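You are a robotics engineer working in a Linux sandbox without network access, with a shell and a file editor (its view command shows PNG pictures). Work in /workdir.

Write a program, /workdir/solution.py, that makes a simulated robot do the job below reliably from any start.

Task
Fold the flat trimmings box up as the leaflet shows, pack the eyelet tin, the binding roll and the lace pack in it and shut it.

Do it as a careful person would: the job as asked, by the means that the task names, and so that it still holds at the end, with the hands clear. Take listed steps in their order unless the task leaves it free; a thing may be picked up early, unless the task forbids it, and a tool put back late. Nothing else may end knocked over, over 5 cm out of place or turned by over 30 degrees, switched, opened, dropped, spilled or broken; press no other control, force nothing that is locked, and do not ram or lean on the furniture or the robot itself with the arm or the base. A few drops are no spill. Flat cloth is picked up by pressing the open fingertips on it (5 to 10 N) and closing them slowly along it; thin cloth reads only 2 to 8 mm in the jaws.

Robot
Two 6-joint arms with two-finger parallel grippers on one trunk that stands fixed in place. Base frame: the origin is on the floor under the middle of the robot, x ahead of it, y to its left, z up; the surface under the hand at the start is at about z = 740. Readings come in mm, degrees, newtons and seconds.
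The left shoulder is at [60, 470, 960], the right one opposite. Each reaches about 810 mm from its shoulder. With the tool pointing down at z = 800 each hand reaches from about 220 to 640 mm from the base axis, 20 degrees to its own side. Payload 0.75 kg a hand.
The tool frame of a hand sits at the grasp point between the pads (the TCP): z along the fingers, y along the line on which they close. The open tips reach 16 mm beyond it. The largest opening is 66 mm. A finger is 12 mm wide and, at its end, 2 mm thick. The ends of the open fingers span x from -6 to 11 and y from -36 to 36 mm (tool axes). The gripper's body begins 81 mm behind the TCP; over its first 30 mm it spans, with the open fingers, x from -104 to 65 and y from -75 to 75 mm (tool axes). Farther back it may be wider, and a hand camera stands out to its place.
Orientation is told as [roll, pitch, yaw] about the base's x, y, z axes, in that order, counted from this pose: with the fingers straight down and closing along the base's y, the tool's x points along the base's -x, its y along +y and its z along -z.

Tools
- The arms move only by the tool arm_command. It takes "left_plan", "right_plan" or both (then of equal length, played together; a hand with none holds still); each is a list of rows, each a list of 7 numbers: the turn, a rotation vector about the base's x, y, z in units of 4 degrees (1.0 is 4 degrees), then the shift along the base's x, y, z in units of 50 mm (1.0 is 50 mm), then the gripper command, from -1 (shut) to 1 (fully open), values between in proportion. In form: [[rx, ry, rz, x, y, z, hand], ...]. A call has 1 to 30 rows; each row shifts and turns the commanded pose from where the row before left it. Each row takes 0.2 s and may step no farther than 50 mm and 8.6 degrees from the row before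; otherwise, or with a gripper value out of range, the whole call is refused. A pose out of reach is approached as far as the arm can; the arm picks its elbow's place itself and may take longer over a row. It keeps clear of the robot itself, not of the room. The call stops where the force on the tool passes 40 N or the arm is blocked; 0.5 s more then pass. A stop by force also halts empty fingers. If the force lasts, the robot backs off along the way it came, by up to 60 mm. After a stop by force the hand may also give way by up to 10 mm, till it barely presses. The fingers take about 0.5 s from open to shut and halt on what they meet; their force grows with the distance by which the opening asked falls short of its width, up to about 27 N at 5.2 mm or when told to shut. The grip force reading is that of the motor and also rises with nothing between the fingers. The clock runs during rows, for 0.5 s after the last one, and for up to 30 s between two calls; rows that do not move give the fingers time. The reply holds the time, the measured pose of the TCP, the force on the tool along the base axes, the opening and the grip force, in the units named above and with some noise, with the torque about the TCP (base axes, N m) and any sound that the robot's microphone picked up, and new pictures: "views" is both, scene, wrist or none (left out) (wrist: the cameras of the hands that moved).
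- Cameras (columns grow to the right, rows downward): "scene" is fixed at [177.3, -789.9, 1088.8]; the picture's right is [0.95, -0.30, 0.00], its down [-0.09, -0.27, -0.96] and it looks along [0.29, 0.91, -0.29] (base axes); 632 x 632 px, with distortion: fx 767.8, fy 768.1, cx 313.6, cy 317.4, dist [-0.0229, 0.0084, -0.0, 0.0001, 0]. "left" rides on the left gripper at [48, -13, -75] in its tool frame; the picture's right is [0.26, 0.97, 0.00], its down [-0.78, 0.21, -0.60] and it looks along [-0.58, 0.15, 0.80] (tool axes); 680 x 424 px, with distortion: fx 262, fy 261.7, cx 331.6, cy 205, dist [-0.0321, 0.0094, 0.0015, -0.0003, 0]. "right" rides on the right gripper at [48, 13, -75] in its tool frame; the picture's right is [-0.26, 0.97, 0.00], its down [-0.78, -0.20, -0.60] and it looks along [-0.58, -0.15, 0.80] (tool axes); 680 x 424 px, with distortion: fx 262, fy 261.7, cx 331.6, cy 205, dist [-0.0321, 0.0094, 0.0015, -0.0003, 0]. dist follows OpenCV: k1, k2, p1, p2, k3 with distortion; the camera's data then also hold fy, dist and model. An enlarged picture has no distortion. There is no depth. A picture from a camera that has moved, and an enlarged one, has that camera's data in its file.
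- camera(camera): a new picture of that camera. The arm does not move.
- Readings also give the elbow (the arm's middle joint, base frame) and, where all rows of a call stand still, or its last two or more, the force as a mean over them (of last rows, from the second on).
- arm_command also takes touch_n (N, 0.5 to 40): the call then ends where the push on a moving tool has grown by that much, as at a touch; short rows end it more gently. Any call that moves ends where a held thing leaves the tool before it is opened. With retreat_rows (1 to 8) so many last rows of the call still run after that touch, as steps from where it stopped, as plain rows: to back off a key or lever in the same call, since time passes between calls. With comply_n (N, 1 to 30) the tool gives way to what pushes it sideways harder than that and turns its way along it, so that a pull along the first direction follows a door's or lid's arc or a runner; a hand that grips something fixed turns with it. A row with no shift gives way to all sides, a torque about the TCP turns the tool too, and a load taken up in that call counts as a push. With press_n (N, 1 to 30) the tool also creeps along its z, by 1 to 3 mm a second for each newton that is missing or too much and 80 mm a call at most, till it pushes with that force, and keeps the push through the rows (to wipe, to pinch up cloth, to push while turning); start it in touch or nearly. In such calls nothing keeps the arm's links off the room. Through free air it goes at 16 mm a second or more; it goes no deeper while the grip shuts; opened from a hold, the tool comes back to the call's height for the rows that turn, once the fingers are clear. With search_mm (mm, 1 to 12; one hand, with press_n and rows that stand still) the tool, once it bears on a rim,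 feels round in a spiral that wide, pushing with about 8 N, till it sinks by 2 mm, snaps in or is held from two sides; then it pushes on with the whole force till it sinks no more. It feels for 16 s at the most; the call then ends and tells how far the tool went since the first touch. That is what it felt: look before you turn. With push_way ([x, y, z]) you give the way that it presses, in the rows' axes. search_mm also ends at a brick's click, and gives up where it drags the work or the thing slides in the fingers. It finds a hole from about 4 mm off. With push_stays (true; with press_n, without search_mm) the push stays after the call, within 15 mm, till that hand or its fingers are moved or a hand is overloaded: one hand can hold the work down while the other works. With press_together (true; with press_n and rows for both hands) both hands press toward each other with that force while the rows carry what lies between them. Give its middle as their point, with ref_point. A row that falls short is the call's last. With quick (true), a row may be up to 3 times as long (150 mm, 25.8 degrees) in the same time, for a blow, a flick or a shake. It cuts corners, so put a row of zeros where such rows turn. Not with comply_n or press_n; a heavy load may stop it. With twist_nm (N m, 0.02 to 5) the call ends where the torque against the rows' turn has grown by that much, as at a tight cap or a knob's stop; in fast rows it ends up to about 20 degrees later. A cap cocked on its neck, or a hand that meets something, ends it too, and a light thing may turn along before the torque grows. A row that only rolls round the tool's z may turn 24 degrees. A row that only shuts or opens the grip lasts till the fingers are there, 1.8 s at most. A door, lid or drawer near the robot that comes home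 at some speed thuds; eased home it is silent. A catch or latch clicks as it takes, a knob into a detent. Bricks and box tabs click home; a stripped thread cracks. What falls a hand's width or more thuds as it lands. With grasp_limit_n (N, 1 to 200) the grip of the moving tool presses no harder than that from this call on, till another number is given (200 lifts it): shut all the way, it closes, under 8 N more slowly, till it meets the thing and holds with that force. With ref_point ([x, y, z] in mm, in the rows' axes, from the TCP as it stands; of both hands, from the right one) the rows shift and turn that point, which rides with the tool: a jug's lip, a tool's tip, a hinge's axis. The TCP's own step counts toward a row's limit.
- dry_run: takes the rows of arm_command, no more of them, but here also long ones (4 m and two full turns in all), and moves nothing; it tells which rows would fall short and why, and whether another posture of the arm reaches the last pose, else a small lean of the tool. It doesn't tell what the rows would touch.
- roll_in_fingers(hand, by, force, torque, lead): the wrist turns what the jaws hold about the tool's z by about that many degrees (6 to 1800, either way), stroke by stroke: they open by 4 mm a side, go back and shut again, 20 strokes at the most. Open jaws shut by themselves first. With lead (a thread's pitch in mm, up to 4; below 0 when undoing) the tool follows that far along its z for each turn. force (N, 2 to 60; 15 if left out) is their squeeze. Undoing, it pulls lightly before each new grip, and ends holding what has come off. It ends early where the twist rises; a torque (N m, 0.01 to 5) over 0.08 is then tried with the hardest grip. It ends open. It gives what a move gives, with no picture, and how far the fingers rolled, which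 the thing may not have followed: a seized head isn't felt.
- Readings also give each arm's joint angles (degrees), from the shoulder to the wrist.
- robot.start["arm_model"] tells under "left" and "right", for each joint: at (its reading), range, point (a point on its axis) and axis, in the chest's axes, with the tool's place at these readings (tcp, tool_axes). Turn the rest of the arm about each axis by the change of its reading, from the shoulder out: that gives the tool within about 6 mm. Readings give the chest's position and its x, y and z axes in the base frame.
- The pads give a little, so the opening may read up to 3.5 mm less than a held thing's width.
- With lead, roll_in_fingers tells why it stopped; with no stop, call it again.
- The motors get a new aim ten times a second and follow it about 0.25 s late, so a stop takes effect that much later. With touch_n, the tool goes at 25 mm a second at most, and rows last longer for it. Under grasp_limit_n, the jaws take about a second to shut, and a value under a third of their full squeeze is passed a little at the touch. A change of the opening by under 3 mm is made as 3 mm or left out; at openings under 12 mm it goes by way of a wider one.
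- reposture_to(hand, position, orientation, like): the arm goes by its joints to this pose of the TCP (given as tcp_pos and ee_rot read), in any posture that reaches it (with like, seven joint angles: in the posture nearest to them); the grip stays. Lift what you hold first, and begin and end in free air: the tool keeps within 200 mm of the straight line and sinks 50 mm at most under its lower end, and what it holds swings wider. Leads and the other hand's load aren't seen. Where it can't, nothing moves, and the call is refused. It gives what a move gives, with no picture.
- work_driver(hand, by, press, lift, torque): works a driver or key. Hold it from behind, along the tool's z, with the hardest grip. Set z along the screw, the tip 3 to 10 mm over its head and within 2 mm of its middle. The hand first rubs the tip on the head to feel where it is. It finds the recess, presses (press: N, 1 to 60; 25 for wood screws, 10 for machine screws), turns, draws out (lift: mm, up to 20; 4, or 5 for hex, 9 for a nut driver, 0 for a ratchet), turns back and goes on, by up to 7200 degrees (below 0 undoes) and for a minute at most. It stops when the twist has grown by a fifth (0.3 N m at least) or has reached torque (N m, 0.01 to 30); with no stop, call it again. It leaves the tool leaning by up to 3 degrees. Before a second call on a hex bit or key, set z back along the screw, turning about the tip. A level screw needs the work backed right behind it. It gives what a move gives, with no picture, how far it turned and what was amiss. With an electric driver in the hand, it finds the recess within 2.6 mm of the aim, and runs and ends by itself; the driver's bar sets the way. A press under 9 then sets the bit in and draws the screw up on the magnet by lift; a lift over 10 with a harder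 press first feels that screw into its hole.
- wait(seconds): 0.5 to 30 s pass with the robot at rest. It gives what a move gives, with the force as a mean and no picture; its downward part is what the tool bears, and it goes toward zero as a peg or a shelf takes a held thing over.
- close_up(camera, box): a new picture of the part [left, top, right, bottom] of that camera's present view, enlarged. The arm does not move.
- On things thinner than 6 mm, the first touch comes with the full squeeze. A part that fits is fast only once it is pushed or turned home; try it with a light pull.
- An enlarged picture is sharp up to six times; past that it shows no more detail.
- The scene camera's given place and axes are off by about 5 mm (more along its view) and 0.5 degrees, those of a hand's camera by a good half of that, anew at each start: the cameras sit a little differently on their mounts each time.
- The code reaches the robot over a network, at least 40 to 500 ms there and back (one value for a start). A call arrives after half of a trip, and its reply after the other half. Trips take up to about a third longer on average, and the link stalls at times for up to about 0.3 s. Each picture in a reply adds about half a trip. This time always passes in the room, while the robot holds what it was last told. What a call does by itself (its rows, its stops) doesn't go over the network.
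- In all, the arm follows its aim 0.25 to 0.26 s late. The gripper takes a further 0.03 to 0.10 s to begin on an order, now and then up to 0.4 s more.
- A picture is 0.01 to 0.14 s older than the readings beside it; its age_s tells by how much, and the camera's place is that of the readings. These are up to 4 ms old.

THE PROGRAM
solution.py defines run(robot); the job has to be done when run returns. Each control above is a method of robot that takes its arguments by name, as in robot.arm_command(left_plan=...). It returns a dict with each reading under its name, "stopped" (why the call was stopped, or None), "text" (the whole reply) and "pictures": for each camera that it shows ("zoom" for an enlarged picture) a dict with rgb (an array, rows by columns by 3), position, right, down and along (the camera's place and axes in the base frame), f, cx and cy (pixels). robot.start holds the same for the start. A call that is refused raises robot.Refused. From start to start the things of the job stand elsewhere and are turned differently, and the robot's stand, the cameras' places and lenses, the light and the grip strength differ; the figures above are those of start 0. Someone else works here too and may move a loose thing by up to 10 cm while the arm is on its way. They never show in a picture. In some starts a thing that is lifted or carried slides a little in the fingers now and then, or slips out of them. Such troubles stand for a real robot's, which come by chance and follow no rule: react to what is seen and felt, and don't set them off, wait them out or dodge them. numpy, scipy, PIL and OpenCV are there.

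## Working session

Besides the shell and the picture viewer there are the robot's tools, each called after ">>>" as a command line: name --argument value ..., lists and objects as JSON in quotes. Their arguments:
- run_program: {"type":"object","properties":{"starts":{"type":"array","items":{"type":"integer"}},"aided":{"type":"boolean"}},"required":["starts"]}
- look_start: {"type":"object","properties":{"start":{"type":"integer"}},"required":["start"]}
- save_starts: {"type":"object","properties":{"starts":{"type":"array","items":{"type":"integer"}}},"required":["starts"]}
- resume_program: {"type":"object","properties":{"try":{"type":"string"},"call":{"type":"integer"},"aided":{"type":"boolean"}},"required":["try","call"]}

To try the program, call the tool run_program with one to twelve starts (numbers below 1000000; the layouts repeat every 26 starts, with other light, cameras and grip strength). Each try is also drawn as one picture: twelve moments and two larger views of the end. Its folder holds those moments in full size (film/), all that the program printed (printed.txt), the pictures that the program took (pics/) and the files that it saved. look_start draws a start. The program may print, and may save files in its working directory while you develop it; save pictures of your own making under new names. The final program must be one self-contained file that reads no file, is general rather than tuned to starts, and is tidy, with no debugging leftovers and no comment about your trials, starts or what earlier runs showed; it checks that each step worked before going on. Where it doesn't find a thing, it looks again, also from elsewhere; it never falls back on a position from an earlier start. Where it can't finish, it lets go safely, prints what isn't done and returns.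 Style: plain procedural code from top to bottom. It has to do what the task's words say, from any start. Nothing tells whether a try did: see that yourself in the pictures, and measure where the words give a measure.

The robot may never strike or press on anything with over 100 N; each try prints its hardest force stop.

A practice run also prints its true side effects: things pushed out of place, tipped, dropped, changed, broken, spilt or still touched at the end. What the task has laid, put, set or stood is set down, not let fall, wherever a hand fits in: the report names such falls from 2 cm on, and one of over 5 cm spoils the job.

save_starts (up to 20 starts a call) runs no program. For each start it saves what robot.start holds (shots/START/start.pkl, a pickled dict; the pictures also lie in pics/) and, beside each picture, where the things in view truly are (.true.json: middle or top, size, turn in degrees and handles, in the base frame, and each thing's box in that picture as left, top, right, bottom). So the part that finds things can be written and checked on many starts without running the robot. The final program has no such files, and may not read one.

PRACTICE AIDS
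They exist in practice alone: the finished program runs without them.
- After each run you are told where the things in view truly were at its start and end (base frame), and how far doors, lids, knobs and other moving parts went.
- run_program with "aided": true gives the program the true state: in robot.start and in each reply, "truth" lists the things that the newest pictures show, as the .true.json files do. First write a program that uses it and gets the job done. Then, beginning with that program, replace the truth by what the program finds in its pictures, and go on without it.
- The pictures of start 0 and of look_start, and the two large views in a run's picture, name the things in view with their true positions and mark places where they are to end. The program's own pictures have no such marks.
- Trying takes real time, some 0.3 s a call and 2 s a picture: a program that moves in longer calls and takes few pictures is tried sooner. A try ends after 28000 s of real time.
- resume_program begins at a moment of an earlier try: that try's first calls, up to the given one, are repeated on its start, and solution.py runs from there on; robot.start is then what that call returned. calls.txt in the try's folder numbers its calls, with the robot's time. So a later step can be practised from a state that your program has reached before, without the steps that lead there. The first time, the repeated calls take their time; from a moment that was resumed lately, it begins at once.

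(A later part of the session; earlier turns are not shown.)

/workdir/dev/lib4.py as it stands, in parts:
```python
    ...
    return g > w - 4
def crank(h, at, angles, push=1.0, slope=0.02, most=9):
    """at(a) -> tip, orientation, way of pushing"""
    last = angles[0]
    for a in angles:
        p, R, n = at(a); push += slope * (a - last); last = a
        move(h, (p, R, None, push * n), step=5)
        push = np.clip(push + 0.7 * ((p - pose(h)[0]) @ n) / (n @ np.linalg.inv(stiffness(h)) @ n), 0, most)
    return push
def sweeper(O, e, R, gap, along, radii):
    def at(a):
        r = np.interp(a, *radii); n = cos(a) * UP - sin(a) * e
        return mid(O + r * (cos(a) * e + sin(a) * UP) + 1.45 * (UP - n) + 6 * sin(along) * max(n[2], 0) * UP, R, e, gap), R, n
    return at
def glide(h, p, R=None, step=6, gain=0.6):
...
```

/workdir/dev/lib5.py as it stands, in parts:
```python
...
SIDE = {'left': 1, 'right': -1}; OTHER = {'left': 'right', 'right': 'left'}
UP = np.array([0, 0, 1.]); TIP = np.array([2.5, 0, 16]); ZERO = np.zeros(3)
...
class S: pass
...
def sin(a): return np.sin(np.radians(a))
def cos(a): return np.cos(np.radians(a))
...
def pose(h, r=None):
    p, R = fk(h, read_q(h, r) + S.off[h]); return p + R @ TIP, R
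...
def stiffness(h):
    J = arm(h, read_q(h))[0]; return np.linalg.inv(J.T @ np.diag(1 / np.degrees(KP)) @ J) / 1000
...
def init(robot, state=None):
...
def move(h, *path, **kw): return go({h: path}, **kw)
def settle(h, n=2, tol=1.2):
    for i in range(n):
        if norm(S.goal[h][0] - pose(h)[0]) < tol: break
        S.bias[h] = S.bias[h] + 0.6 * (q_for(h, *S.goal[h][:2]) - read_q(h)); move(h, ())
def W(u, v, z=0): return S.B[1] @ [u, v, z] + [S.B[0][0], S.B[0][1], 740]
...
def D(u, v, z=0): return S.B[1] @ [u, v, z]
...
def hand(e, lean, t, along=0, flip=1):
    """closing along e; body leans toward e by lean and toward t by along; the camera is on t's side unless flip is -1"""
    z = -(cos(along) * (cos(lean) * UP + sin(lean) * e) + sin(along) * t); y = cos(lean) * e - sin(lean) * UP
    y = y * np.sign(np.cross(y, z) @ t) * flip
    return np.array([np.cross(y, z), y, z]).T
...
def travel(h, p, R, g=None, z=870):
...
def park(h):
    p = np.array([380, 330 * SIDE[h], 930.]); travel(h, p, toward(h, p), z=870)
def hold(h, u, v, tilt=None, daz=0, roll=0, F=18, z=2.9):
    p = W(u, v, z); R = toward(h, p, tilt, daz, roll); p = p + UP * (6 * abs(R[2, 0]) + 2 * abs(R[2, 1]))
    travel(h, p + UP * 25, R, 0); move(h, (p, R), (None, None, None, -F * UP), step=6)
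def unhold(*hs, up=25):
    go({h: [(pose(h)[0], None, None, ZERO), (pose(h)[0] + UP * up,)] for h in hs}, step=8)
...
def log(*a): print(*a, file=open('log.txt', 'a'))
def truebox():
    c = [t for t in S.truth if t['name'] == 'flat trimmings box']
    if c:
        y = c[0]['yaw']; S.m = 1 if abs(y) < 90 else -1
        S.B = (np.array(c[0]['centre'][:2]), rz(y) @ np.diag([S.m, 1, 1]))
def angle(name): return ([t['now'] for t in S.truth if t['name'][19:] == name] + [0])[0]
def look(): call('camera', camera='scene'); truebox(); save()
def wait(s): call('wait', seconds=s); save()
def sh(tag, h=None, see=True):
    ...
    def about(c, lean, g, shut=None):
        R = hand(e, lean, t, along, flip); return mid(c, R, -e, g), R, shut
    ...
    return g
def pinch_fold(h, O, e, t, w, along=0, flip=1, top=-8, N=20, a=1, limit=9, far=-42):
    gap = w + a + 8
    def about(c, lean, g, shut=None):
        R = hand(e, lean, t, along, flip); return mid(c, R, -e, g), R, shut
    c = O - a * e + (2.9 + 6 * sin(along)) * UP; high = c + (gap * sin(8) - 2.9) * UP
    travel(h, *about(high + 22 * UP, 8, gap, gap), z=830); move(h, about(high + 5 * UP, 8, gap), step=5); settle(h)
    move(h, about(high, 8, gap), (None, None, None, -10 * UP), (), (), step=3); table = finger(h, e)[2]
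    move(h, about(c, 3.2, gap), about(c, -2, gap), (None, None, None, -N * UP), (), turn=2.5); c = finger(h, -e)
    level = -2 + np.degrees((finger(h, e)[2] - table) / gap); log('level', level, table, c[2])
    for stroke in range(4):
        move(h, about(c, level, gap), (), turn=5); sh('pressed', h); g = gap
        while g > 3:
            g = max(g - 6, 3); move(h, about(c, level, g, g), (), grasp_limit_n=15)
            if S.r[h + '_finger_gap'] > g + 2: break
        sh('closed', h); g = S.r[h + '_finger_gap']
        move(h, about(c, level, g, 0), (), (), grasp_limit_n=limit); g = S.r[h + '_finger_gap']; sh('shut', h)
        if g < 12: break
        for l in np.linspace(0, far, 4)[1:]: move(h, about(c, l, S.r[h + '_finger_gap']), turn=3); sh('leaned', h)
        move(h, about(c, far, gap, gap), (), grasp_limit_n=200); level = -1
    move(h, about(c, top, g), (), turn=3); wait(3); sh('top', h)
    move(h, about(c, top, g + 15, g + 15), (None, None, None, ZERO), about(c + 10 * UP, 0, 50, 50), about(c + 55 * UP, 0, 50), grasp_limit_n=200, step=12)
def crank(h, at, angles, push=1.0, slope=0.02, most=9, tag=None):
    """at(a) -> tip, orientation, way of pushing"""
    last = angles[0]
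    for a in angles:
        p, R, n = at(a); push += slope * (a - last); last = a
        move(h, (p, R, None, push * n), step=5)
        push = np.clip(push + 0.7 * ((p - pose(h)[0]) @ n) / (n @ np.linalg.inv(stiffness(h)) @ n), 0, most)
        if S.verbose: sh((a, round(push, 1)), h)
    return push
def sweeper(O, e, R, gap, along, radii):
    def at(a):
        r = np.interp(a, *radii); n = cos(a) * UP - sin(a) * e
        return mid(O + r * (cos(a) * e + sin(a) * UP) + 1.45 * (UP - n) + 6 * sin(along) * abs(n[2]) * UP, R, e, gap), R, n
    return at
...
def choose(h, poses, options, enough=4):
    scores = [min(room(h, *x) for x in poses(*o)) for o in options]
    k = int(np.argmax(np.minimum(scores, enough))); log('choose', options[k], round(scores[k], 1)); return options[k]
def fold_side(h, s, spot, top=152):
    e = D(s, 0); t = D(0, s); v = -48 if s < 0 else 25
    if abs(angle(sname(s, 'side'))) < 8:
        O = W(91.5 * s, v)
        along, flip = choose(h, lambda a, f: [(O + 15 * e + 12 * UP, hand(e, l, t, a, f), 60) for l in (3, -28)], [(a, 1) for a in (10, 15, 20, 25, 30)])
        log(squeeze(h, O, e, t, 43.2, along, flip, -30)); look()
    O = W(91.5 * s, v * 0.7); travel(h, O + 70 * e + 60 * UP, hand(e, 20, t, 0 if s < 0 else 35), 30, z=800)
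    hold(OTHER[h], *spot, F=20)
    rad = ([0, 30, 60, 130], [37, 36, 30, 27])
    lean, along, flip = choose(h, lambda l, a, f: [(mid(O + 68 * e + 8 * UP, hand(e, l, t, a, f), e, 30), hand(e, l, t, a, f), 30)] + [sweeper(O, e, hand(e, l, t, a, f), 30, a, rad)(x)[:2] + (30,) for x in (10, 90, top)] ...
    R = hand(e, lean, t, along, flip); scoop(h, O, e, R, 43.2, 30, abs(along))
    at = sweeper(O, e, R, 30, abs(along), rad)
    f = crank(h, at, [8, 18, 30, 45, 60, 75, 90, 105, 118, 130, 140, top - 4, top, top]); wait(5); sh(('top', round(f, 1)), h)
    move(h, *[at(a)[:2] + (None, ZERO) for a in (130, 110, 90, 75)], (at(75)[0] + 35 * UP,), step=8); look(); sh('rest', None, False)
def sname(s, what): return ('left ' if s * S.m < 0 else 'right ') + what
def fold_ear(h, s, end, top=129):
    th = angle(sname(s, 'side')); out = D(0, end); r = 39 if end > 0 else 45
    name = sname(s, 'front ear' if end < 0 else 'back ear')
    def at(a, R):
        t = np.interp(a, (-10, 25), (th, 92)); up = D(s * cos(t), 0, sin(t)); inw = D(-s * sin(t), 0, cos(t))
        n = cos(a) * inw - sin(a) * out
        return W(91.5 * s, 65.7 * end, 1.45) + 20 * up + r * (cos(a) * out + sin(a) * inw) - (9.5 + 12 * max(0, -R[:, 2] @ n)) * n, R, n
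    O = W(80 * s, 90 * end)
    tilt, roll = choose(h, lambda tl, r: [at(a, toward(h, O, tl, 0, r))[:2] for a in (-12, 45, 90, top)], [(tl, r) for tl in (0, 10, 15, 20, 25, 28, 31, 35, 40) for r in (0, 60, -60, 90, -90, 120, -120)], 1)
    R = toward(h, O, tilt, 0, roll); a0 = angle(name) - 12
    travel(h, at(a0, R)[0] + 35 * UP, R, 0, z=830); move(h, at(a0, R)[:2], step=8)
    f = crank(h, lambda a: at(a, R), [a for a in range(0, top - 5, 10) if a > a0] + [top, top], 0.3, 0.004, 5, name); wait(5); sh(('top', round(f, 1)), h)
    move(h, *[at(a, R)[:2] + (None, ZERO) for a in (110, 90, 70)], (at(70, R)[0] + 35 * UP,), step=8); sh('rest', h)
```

>>> resume_program --try "032_start15" --call 23 --aided true

```text
start 15: the program ran to its end; ended at 216 s after 97 calls; force stops 0; side effects: none; picture: runs/050_start15/film.png
truly, at the start (base frame, mm): flat trimmings box middle [474.0, -16.0, 741.0], turned -10.0 degrees; eyelet tin middle [379.0, 342.0, 748.0], turned -113.0 degrees; flat trimmings box inside top [475.0, -15.0, 743.0], turned -10.0 degrees; binding roll middle [629.0, 287.0, 748.0], turned 77.0 degrees; lace pack middle [426.0, -299.0, 748.0], turned 54.0 degrees; flat trimmings box lid flap middle [517.0, 238.0, 741.0], turned to 0.0 degrees (shut 90.0, open 0.0); flat trimmings box left lid wing middle [402.0, 177.0, 741.0], turned to 0.0 degrees (shut 90.0, open 0.0); flat trimmings box left front ear middle [348.0, -89.0, 741.0], turned to -0.0 degrees (shut 90.0, open 0.0); flat trimmings box lid middle [504.0, 158.0, 741.0], turned to 0.0 degrees (shut 90.0, open 0.0); flat trimmings box left side middle [363.0, 2.0, 741.0], turned to 0.0 degrees (shut 90.0, open 0.0); flat trimmings box front wall middle [459.0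, -106.0, 741.0], turned to -0.0 degrees (shut 90.0, open 0.0); flat trimmings box wall top middle [455.0, -130.0, 741.0], turned to -0.0 degrees (shut 90.0, open 0.0); flat trimmings box inner wall middle [451.0, -154.0, 741.0], turned to 0.0 degrees (shut 90.0, open 0.0); flat trimmings box left back ear middle [378.0, 91.0, 741.0], turned to 0.0 degrees (shut 90.0, open 0.0); flat trimmings box back wall middle [489.0, 73.0, 741.0], turned to -0.0 degrees (shut 90.0, open 0.0); flat trimmings box right lid wing middle [606.0, 143.0, 741.0], turned to 0.0 degrees (shut 90.0, open 0.0)
truly, at the end (base frame, mm): flat trimmings box middle [430.0, 8.0, 742.0], turned 29.0 degrees; eyelet tin middle [379.0, 342.0, 748.0], turned -113.0 degrees; flat trimmings box inside top [429.0, 10.0, 743.0], turned 29.0 degrees; binding roll middle [629.0, 287.0, 748.0], turned 77.0 degrees; flat trimmings box left side middle [349.0, -37.0, 763.0], turned to 86.1 degrees (shut 90.0, open 0.0); flat trimmings box front wall middle [474.0, -71.0, 742.0], turned to 0.1 degrees (shut 90.0, open 0.0); flat trimmings box wall top middle [487.0, -92.0, 742.0], turned to -0.0 degrees (shut 90.0, open 0.0); flat trimmings box right side middle [512.0, 55.0, 763.0], turned to 82.1 degrees (shut 90.0, open 0.0); flat trimmings box back wall middle [385.0, 87.0, 741.0], turned to -0.0 degrees (shut 90.0, open 0.0); flat trimmings box inner wall middle [499.0, -114.0, 742.0], turned to -0.0 degrees (shut 90.0, open 0.0); flat trimmings box right front ear middle [558.0, -26.0, 763.0], turned to -0.7 degrees (shut 90.0, open 0.0); flat trimmings box left back ear middle [300.0, 38.0, 762.0], turned to -12.5 degrees (shut 90.0, open 0.0); flat trimmings box right back ear middle [468.0, 133.0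, 763.0], turned to -0.8 degrees (shut 90.0, open 0.0); flat trimmings box lid middle [343.0, 162.0, 742.0], turned to 0.0 degrees (shut 90.0, open 0.0); flat trimmings box left lid wing middle [252.0, 114.0, 742.0], turned to -0.0 degrees (shut 90.0, open 0.0); flat trimmings box lid flap middle [303.0, 232.0, 742.0], turned to -0.0 degrees (shut 90.0, open 0.0)
truly, parts that move: flat trimmings box lid flap turns from 90 (shut) to 0 (open) degrees: 0 at the start, 0 to 0 on the way, -0 at the end; flat trimmings box left lid wing turns from 90 (shut) to 0 (open) degrees: 0 at the start, 0 to 0 on the way, -0 at the end; flat trimmings box left front ear turns from 90 (shut) to 0 (open) degrees: -0 at the start, -27.7 to 0.1 on the way, -12.5 at the end; flat trimmings box lid turns from 90 (shut) to 0 (open) degrees: 0 at the start, -0.1 to 0 on the way, 0 at the end; flat trimmings box left side turns from 90 (shut) to 0 (open) degrees: 0 at the start, 0 to 145.9 on the way, 86.1 at the end; flat trimmings box front wall turns from 90 (shut) to 0 (open) degrees: -0 at the start, -0 to 0.3 on the way, 0.1 at the end; flat trimmings box wall top turns from 90 (shut) to 0 (open) degrees: -0 at the start, -0 to -0 on the way, -0 at the end; flat trimmings box inner wall turns from 90 (shut) to 0 (open) degrees: 0 at the start, 0 to 0 on the way, -0 at the end
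```

```bash
cd /workdir; cat $(ls -d runs/* | tail -1)/log.txt | sed 's/array//g;s/np.float64//g' | grep -v leaned| cut -c1-330
```

```text
24 start  [433   8 741  29   0]
choose (20, 1) 5.1
level 1.444184567659598 742.0736734107354 744.5455432690379
31 pressed r [-141.   -49.1    1.7] [-77.4 -47.6   4.2] err [-0.2 -0.8 -0.8] g 63.7 0.0  [433   8 741  29   0]
32 closed r [-135.6  -49.4    2.1] [-81.  -48.    4.5] err [-0.7 -1.2 -0.4] g 54.7 11.9  [433   8 741  29   0]
33 shut r [-135.6  -49.3    2. ] [-80.9 -48.1   4.5] err [-0.7 -1.2 -0.3] g 54.8 8.4  [433   8 741  29   0]
51.5
choose (25, 30, -1) 6.9
67 ('top', (8.5)) r [-41.8 -34.3  32. ] [-70.3 -34.1  18.9] err [-0.8  0.3  1.1] g 31.4 1.3 lfe=-28 ls=146 lbe=-28 [432   8 741  29   0]
69 rest lfe=-13 ls=86 lbe=-13 [432   8 741  29   0]
choose (10, 1) 7.9
level 1.5579176446589766 740.3150603821193 742.5964497390444
79 pressed l [142.1  26.4   0.7] [79.  25.8  2.4] err [-0.1  0.6 -0.2] g 63.2 0.1 lfe=-13 ls=86 lbe=-13 [432   9 742  29   0]
80 closed l [132.5  26.    0.2] [79.  25.6  2.4] err [-3.5  0.3 -0.3] g 53.5 8.2 lfe=-13 ls=86 lbe=-13 [432   9 742  29   0]
81 shut l [132.5  26.    0.2] [79.  25.6  2.4] err [-3.5  0.3 -0.3] g 53.5 7.7 lfe=-13 ls=86 lbe=-13 [432   9 742  29   0]
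50.4
choose (25, 30, 1) 4.7
115 ('top', (6.7)) l [70.6 16.2 23.4] [43.1 16.5 36.1] err [ 0.7 -1.5  5.3] g 30.2 0.0 rfe=-9 rbe=-9 rs=138 lfe=-12 ls=86 lbe=-12 [430   9 741  29   0]
117 rest rs=82 lfe=-12 ls=86 lbe=-12 [430   9 741  29   0]
120 sides rs=82 lfe=-12 ls=86 lbe=-12 [430   8 742  29   0]
```

```bash
cd /workdir/dev; python3 - <<'E'
s=open('lib5.py').read()
s=s.replace("def fold_side(h, s, spot, top=152):","def fold_side(h, s, spot, top=146):")
old=s[s.index("    for stroke in range(4):"):s.index("def crank(")]
new='''    for stroke in range(strokes):
        move(h, about(c, level, gap), (), turn=5); g = gap
        while g > 3:
            g = max(g - 6, 3); move(h, about(c, level, g, g), (), grasp_limit_n=15)
            if S.r[h + '_finger_gap'] > g + 2: break
        g = S.r[h + '_finger_gap']
        move(h, about(c, level, g, 0), (), (), grasp_limit_n=limit); g = S.r[h + '_finger_gap']
        move(h, *[about(c, l, g - 2 * l / far) for l in np.linspace(0, far, 4)[1:]], (), turn=3); sh('leaned', h)
        move(h, about(c, far, gap, gap), (), grasp_limit_n=200); level = -1
    move(h, about(c, -10, gap), (None, None, None, ZERO), about(c + 55 * UP, 0, gap), step=12); sh('rest')
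'''
s=s.replace(old,new).replace("limit=9, far=-42):","limit=9, far=-44, strokes=3):")
open('lib5.py','w').write(s)
E
cat > e31.py <<'E'
def run(robot):
    init(robot,'/workdir/runs/050_start15/state120.pkl'); truebox()
    hold('right',-10,-48,roll=-90,F=18)
    fold_ear('left',-1,1); fold_ear('left',1,1); park('left'); unhold('right'); park('right'); look()
    hold('left',0,52,roll=90,F=18)
    fold_ear('right',-1,-1); fold_ear('right',1,-1); unhold('left'); park('left'); look()
    pinch_fold('right',W(0,-118.8),D(0,-1),D(-1,0),41.2,15,1)
E
cat lib5.py e31.py > ../solution.py
```

```text
(no output)
```

>>> resume_program --try "050_start15" --call 120 --aided true

```text
start 15: the program crashed; ended at 394 s after 105 calls; force stops 0; side effects: trim box roll is still touched; trim box inner is still touched; picture: runs/051_start15/film.png
truly, at the start (base frame, mm): flat trimmings box middle [474.0, -16.0, 741.0], turned -10.0 degrees; eyelet tin middle [379.0, 342.0, 748.0], turned -113.0 degrees; flat trimmings box inside top [475.0, -15.0, 743.0], turned -10.0 degrees; binding roll middle [629.0, 287.0, 748.0], turned 77.0 degrees; lace pack middle [426.0, -299.0, 748.0], turned 54.0 degrees; flat trimmings box lid flap middle [517.0, 238.0, 741.0], turned to 0.0 degrees (shut 90.0, open 0.0); flat trimmings box left lid wing middle [402.0, 177.0, 741.0], turned to 0.0 degrees (shut 90.0, open 0.0); flat trimmings box left front ear middle [348.0, -89.0, 741.0], turned to -0.0 degrees (shut 90.0, open 0.0); flat trimmings box lid middle [504.0, 158.0, 741.0], turned to 0.0 degrees (shut 90.0, open 0.0); flat trimmings box left side middle [363.0, 2.0, 741.0], turned to 0.0 degrees (shut 90.0, open 0.0); flat trimmings box front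 wall middle [459.0, -106.0, 741.0], turned to -0.0 degrees (shut 90.0, open 0.0); flat trimmings box wall top middle [455.0, -130.0, 741.0], turned to -0.0 degrees (shut 90.0, open 0.0); flat trimmings box inner wall middle [451.0, -154.0, 741.0], turned to 0.0 degrees (shut 90.0, open 0.0); flat trimmings box left back ear middle [378.0, 91.0, 741.0], turned to 0.0 degrees (shut 90.0, open 0.0); flat trimmings box back wall middle [489.0, 73.0, 741.0], turned to -0.0 degrees (shut 90.0, open 0.0); flat trimmings box right lid wing middle [606.0, 143.0, 741.0], turned to 0.0 degrees (shut 90.0, open 0.0)
truly, at the end (base frame, mm): flat trimmings box middle [470.0, 17.0, 742.0], turned 33.0 degrees; eyelet tin middle [379.0, 342.0, 748.0], turned -113.0 degrees; flat trimmings box inside top [469.0, 18.0, 743.0], turned 33.0 degrees; binding roll middle [629.0, 287.0, 748.0], turned 77.0 degrees; lace pack middle [426.0, -299.0, 748.0], turned 54.0 degrees; flat trimmings box inner wall middle [548.0, -100.0, 742.0], turned to 1.3 degrees (shut 90.0, open 0.0); flat trimmings box wall top middle [534.0, -80.0, 741.0], turned to -0.3 degrees (shut 90.0, open 0.0); flat trimmings box front wall middle [520.0, -59.0, 741.0], turned to -0.1 degrees (shut 90.0, open 0.0); flat trimmings box left front ear middle [446.0, -110.0, 763.0], turned to 5.3 degrees (shut 90.0, open 0.0); flat trimmings box right front ear middle [601.0, -9.0, 763.0], turned to -0.6 degrees (shut 90.0, open 0.0); flat trimmings box left side middle [393.0, -34.0, 763.0], turned to 86.3 degrees (shut 90.0, open 0.0); flat trimmings box right side middle [549.0, 69.0, 763.0], turned to 81.9 degrees (shut 90.0, open 0.0); flat trimmings box lid flap middle [329.0, 232.0, 742.0], turned to -0.0 degrees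 (shut 90.0, open 0.0); flat trimmings box back wall middle [420.0, 93.0, 742.0], turned to 0.0 degrees (shut 90.0, open 0.0); flat trimmings box right lid wing middle [458.0, 223.0, 742.0], turned to 0.3 degrees (shut 90.0, open 0.0); flat trimmings box left back ear middle [346.0, 42.0, 763.0], turned to 6.9 degrees (shut 90.0, open 0.0)
truly, parts that move: flat trimmings box lid flap turns from 90 (shut) to 0 (open) degrees: 0 at the start, 0 to 0 on the way, -0 at the end; flat trimmings box left lid wing turns from 90 (shut) to 0 (open) degrees: 0 at the start, 0 to 0 on the way, 0 at the end; flat trimmings box left front ear turns from 90 (shut) to 0 (open) degrees: -0 at the start, -27.7 to 20.1 on the way, 5.3 at the end; flat trimmings box lid turns from 90 (shut) to 0 (open) degrees: 0 at the start, -0.1 to 5.6 on the way, 0 at the end; flat trimmings box left side turns from 90 (shut) to 0 (open) degrees: 0 at the start, 0 to 145.9 on the way, 86.3 at the end; flat trimmings box front wall turns from 90 (shut) to 0 (open) degrees: -0 at the start, -7.6 to 1.9 on the way, -0.1 at the end; flat trimmings box wall top turns from 90 (shut) to 0 (open) degrees: -0 at the start, -0.4 to 3.1 on the way, -0.3 at the end; flat trimmings box inner wall turns from 90 (shut) to 0 (open) degrees: 0 at the start, 0 to 3.6 on the way, 1.3 at the end
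Traceback (most recent call last):
  File "solution.py", line 305, in run
    pinch_fold('right',W(0,-118.8),D(0,-1),D(-1,0),41.2,15,1)
    ~~~~~~~~~~^^^^^^^^^^^^^^^^^^^^^^^^^^^^^^^^^^^^^^^^^^^^^^^
  File "solution.py", line 238, in pinch_fold
    move(h, *[about(c, l, g - 2 * l / far) for l in np.linspace(0, far, 4)[1:]], (), turn=3); sh('leaned', h)
    ~~~~^^^^^^^^^^^^^^^^^^^^^^^^^^^^^^^^^^^^^^^^^^^^^^^^^^^^^^^^^^^^^^^^^^^^^^^^^^^^^^^^^^^^
  File "solution.py", line 111, in move
    def move(h, *path, **kw): return go({h: path}, **kw)
                                     ~~^^^^^^^^^^^^^^^^^
  File "solution.py", line 91, in go
    if (c < QLO).any() or (c > QHI).any() or margin(h, pk, Rk) < -50: raise RuntimeError('limit %s %s %s' % (h, c, pk))
                                                                      ^^^^^^^^^^^^^^^^^^^^^^^^^^^^^^^^^^^^^^^^^^^^^^^^^
RuntimeError: limit right [ 50.3  69.6  41.5 -38.2  71.7  23.7] [544.2 -95.1 755.3]
```

```bash
cd /workdir; cat $(ls -d runs/* | tail -1)/log.txt | sed 's/array//g;s/np.float64//g' | cut -c1-330
```

```text
choose (10, 60) 5.2
141 ('top', (0.0)) l [-90.1  78.   16.5]  err [-23.7   4.2  -3.7] g 0.0 14.3 rs=82 fw=2 bw=-7 l=6 lfe=-12 ls=105 lbe=30 [452 -10 743  28   2]
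143 rest l [-78.8 102.7  55.3]  err [-2.3 -2.6  0.1] g 0.0 14.8 rs=82 lfe=-12 ls=86 lbe=14 [451  -6 741  25   0]
choose (0, 0) 11.3
162 ('top', (0.4)) l [41.1 73.1 19.4]  err [ 2.9  0.4 -0.7] g 0.0 15.0 rs=82 lfe=-12 ls=86 lbe=14 [450  -5 741  25   0]
164 rest l [ 37.3 111.5  55. ]  err [-1.2 -0.5 -0.3] g 0.0 14.5 rs=82 lfe=-12 ls=86 lbe=14 [450  -5 741  25   0]
choose (0, 0) 1.8
189 ('top', (5.0)) r [-89.  -71.4  21. ]  err [  1.4 -24.3   1. ] g 0.0 15.7 rs=82 fw=-6 bw=2 wt=2 iw=3 lfe=17 ls=112 [473  22 743  33   1]
191 rest r [-97.2 -90.   54.6]  err [ 0.9  0.6 -0.4] g 0.0 15.9 rs=82 lfe=5 ls=86 lbe=7 [473  21 741  33   0]
choose (31, -60) 1.9
210 ('top', (0.0)) r [ 10.7 -58.2  17.8]  err [-0.7 -0.1 -2.2] g 0.0 15.3 rs=82 lfe=5 ls=86 lbe=7 [472  18 741  33   0]
212 rest r [   8.  -102.3   53.8]  err [-0.5  0.9 -1.2] g 0.0 16.3 rs=82 lfe=5 ls=86 lbe=7 [471  17 741  33   0]
level 1.9751676680980266 741.622024874948 744.0435717780912
```

```bash
cd /workdir/dev; python3 - <<'E'
s=open('lib5.py').read()
old=s[s.index("def crank("):s.index("def sweeper(")]
new='''def crank(h, at, angles, push=1.0, slope=0.02, most=9):
    """at(a) -> tip, orientation, way of pushing"""
    last = angles[0]
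    for a in angles:
        p, R, n = at(a); push += slope * (a - last); last = a
        for again in range(3):
            move(h, (p, R, None, push * n), step=5); lag = (p - pose(h)[0]) @ n
            push = np.clip(push + 0.7 * lag / (n @ np.linalg.inv(stiffness(h)) @ n), 0, most)
            if S.verbose: sh((a, round(push, 1)), h)
            if lag < 7: break
        else: log('stalled', a); break
    return push
'''
s=s.replace(old,new)
s=s[:s.index("def fold_ear(")]+'''def grab(h, s, v, F=0):
    p = W(91.5 * s, v, 20); e = D(s, 0); t = D(0, SIDE[h] * S.m)
    along, flip = choose(h, lambda a, f: [(p, hand(e, 0, t, a, f), 26)], [(a, f) for a in (0, 10, 20, 25, 30, 35, 40) for f in (-1, 1)], 6)
    R = hand(e, 0, t, along, flip)
    travel(h, p + 45 * UP + e, R, 26, z=830); settle(h); move(h, (p, R), step=8); move(h, (None, None, 0), (), (), (None, None, None, -F * UP))
def let_go(h): move(h, (pose(h)[0], None, None, ZERO), (None, None, 26), (), (pose(h)[0] + 50 * UP,), step=12)
def fold_ear(h, s, end, top=138):
    out = D(0, end); inw = D(-s, 0); r = 38 if end > 0 else 44
    name = sname(s, 'front ear' if end < 0 else 'back ear')
    def at(a, R):
        n = cos(a) * inw - sin(a) * out; over = max(0, 0.15 + 0.25 * abs(R[:, 1] @ n) - R[:, 2] @ n)
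        return W(91.5 * s, 65.7 * end, 15) + r * (cos(a) * out + sin(a) * inw) - (1.5 + 6 * abs(R[:, 0] @ n) + 2 * abs(R[:, 1] @ n) + 22 * over) * n, R, n
    along, lean, flip = choose(h, lambda a, l, f: [at(x, hand(out, l, -inw, a, f))[:2] for x in (-20, 45, 90, top)], [(a, l, f) for a in (20, 14, -20, -25, -30, -35) for l in (15, 5, 25, 35) for f in (1, -1)], 2)
    R = hand(out, lean, -inw, along, flip); a0 = min(angle(name), 0) - 14
    travel(h, at(a0, R)[0] - 40 * R[:, 2], R, 0, z=830); move(h, at(a0, R)[:2], step=8)
    f = crank(h, lambda a: at(a, R), [*range(0, top - 5, 12), top, top], 0.3, 0.003, 4); wait(4); sh(('top', round(f, 1)), h)
    move(h, *[at(a, R)[:2] + (None, ZERO) for a in (115, 95, 70)], (at(70, R)[0] - 45 * R[:, 2],), step=8); sh('rest', h)
'''
open('lib5.py','w').write(s)
E
cat > e31.py <<'E'
def run(robot):
    init(robot,'/workdir/runs/050_start15/state120.pkl'); truebox()
    hold('right',-10,-45,roll=-90,F=18)
    fold_ear('left',-1,1); look(); fold_ear('left',1,1); park('left'); unhold('right'); park('right'); look()
    grab('left',1,35,6); sh('grabbed','left'); truebox()
    fold_ear('right',1,-1); travel('right',W(-110,-120,70),S.goal['right'][1]); let_go('left'); look()
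    hold('left',0,45,roll=90,F=18)
    fold_ear('right',-1,-1); unhold('left'); park('left'); look()
    pinch_fold('right',W(0,-118.8),D(0,-1),D(-1,0),41.2,20,1)
E
cat lib5.py e31.py > ../solution.py
```

```text
(no output)
```

>>> resume_program --try "050_start15" --call 120 --aided true

```text
start 15: the program crashed; ended at 356 s after 75 calls; force stops 0; side effects: trim box right side is still touched; picture: runs/052_start15/film.png
truly, at the start (base frame, mm): flat trimmings box middle [474.0, -16.0, 741.0], turned -10.0 degrees; eyelet tin middle [379.0, 342.0, 748.0], turned -113.0 degrees; flat trimmings box inside top [475.0, -15.0, 743.0], turned -10.0 degrees; binding roll middle [629.0, 287.0, 748.0], turned 77.0 degrees; lace pack middle [426.0, -299.0, 748.0], turned 54.0 degrees; flat trimmings box lid flap middle [517.0, 238.0, 741.0], turned to 0.0 degrees (shut 90.0, open 0.0); flat trimmings box left lid wing middle [402.0, 177.0, 741.0], turned to 0.0 degrees (shut 90.0, open 0.0); flat trimmings box left front ear middle [348.0, -89.0, 741.0], turned to -0.0 degrees (shut 90.0, open 0.0); flat trimmings box lid middle [504.0, 158.0, 741.0], turned to 0.0 degrees (shut 90.0, open 0.0); flat trimmings box left side middle [363.0, 2.0, 741.0], turned to 0.0 degrees (shut 90.0, open 0.0); flat trimmings box front wall middle [459.0, -106.0, 741.0], turned to -0.0 degrees (shut 90.0, open 0.0); flat trimmings box wall top middle [455.0, -130.0, 741.0], turned to -0.0 degrees (shut 90.0, open 0.0); flat trimmings box inner wall middle [451.0, -154.0, 741.0], turned to 0.0 degrees (shut 90.0, open 0.0); flat trimmings box left back ear middle [378.0, 91.0, 741.0], turned to 0.0 degrees (shut 90.0, open 0.0); flat trimmings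 box back wall middle [489.0, 73.0, 741.0], turned to -0.0 degrees (shut 90.0, open 0.0); flat trimmings box right lid wing middle [606.0, 143.0, 741.0], turned to 0.0 degrees (shut 90.0, open 0.0)
truly, at the end (base frame, mm): flat trimmings box middle [428.0, 7.0, 741.0], turned 29.0 degrees; eyelet tin middle [379.0, 342.0, 748.0], turned -113.0 degrees; flat trimmings box inside top [428.0, 9.0, 743.0], turned 29.0 degrees; binding roll middle [629.0, 287.0, 748.0], turned 77.0 degrees; lace pack middle [426.0, -299.0, 748.0], turned 54.0 degrees; flat trimmings box right side middle [509.0, 51.0, 763.0], turned to 89.6 degrees (shut 90.0, open 0.0); flat trimmings box right back ear middle [455.0, 99.0, 763.0], turned to 83.7 degrees (shut 90.0, open 0.0); flat trimmings box front wall middle [472.0, -73.0, 742.0], turned to 0.1 degrees (shut 90.0, open 0.0); flat trimmings box wall top middle [484.0, -94.0, 742.0], turned to -0.0 degrees (shut 90.0, open 0.0); flat trimmings box right front ear middle [518.0, -22.0, 763.0], turned to 84.4 degrees (shut 90.0, open 0.0); flat trimmings box inner wall middle [496.0, -116.0, 742.0], turned to -0.0 degrees (shut 90.0, open 0.0); flat trimmings box back wall middle [385.0, 87.0, 741.0], turned to 0.0 degrees (shut 90.0, open 0.0); flat trimmings box left front ear middle [384.0, -123.0, 761.0], turned to -12.4 degrees (shut 90.0, open 0.0); flat trimmings box right lid wing middle [433.0, 214.0, 742.0], turned to 0.1 degrees (shut 90.0, open 0.0); flat trimmings box left side middle [344.0, -39.0, 763.0], turned to 77.8 degrees (shut 90.0, open 0.0); flat trimmings box left back ear middle [331.0, 34.0, 767.0], turned to 79.8 degrees (shut 90.0, open 0.0)
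truly, parts that move: flat trimmings box lid flap turns from 90 (shut) to 0 (open) degrees: 0 at the start, 0 to 0 on the way, 0 at the end; flat trimmings box left lid wing turns from 90 (shut) to 0 (open) degrees: 0 at the start, 0 to 0 on the way, -0 at the end; flat trimmings box left front ear turns from 90 (shut) to 0 (open) degrees: -0 at the start, -12.5 to -0 on the way, -12.4 at the end; flat trimmings box lid turns from 90 (shut) to 0 (open) degrees: 0 at the start, 0 to 0 on the way, 0 at the end; flat trimmings box left side turns from 90 (shut) to 0 (open) degrees: 0 at the start, 0 to 93.2 on the way, 77.8 at the end; flat trimmings box front wall turns from 90 (shut) to 0 (open) degrees: -0 at the start, -0 to 0.1 on the way, 0.1 at the end; flat trimmings box wall top turns from 90 (shut) to 0 (open) degrees: -0 at the start, -0 to -0 on the way, -0 at the end; flat trimmings box inner wall turns from 90 (shut) to 0 (open) degrees: 0 at the start, 0 to 0 on the way, -0 at the end
Traceback (most recent call last):
  File "solution.py", line 311, in run
    fold_ear('right',1,-1); travel('right',W(-110,-120,70),S.goal['right'][1]); let_go('left'); look()
                            ~~~~~~^^^^^^^^^^^^^^^^^^^^^^^^^^^^^^^^^^^^^^^^^^^^
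  File "solution.py", line 149, in travel
    move(h, *path, (p, R, g), step=35, turn=8)
    ~~~~^^^^^^^^^^^^^^^^^^^^^^^^^^^^^^^^^^^^^^
  File "solution.py", line 111, in move
    def move(h, *path, **kw): return go({h: path}, **kw)
                                     ~~^^^^^^^^^^^^^^^^^
  File "solution.py", line 91, in go
    if (c < QLO).any() or (c > QHI).any() or margin(h, pk, Rk) < -50: raise RuntimeError('limit %s %s %s' % (h, c, pk))
                                                                      ^^^^^^^^^^^^^^^^^^^^^^^^^^^^^^^^^^^^^^^^^^^^^^^^^
RuntimeError: limit right [  46.3   19.7  122.6  -66.9    6.5 -101.1] [ 395.7 -150.9  810. ]
```

```bash
cd /workdir; cat $(ls -d runs/* | tail -1)/log.txt | sed 's/array//g;s/np.float64//g' | cut -c1-330
```

```text
choose (20, 15, 1) 6.2
140 ('top', (0.4)) l [-53.3  48.8  14.5]  err [ 0.7  0.5 -0.5] g 0.0 14.2 rs=82 lfe=-12 ls=82 lbe=138 [430   8 741  29   0]
142 rest l [-74.1  95.9  53.9]  err [-1.1  1.1 -1.9] g 0.0 14.0 rs=82 lfe=-12 ls=79 lbe=80 [430   8 741  29   0]
choose (20, 15, 1) 14.5
162 ('top', (0.6)) l [53.7 48.2 14.5]  err [-0.4 -0.1 -0.5] g 0.0 14.2 rbe=143 rs=78 lfe=-12 ls=79 lbe=80 [430   8 741  29   0]
164 rest l [71.  95.6 53.3]  err [-2.   0.8 -2.6] g 0.0 14.0 rbe=84 rs=74 lfe=-12 ls=79 lbe=80 [430   8 741  29   0]
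choose (0, -1) 6.1
174 grabbed l [88.8 35.3 18.3] [90.9 35.2 18.3] err [-0.5  0.9 -1.7] g 2.1 20.3 rbe=84 rs=89 lfe=-12 ls=79 lbe=80 [431   8 742  30   0]
choose (-35, 5, 1) 0.6
193 ('top', (0.6)) r [ 60.8 -34.8  14.4]  err [-0.3  2.  -0.6] g 0.0 15.6 rfe=144 rbe=84 rs=90 lfe=-12 ls=79 lbe=80 [428   7 741  29   0]
195 rest r [  34.  -100.4   48.7]  err [-0.9 -0.8 -3.1] g 0.0 16.2 rfe=84 rbe=84 rs=90 lfe=-12 ls=78 lbe=80 [428   7 741  29   0]
```

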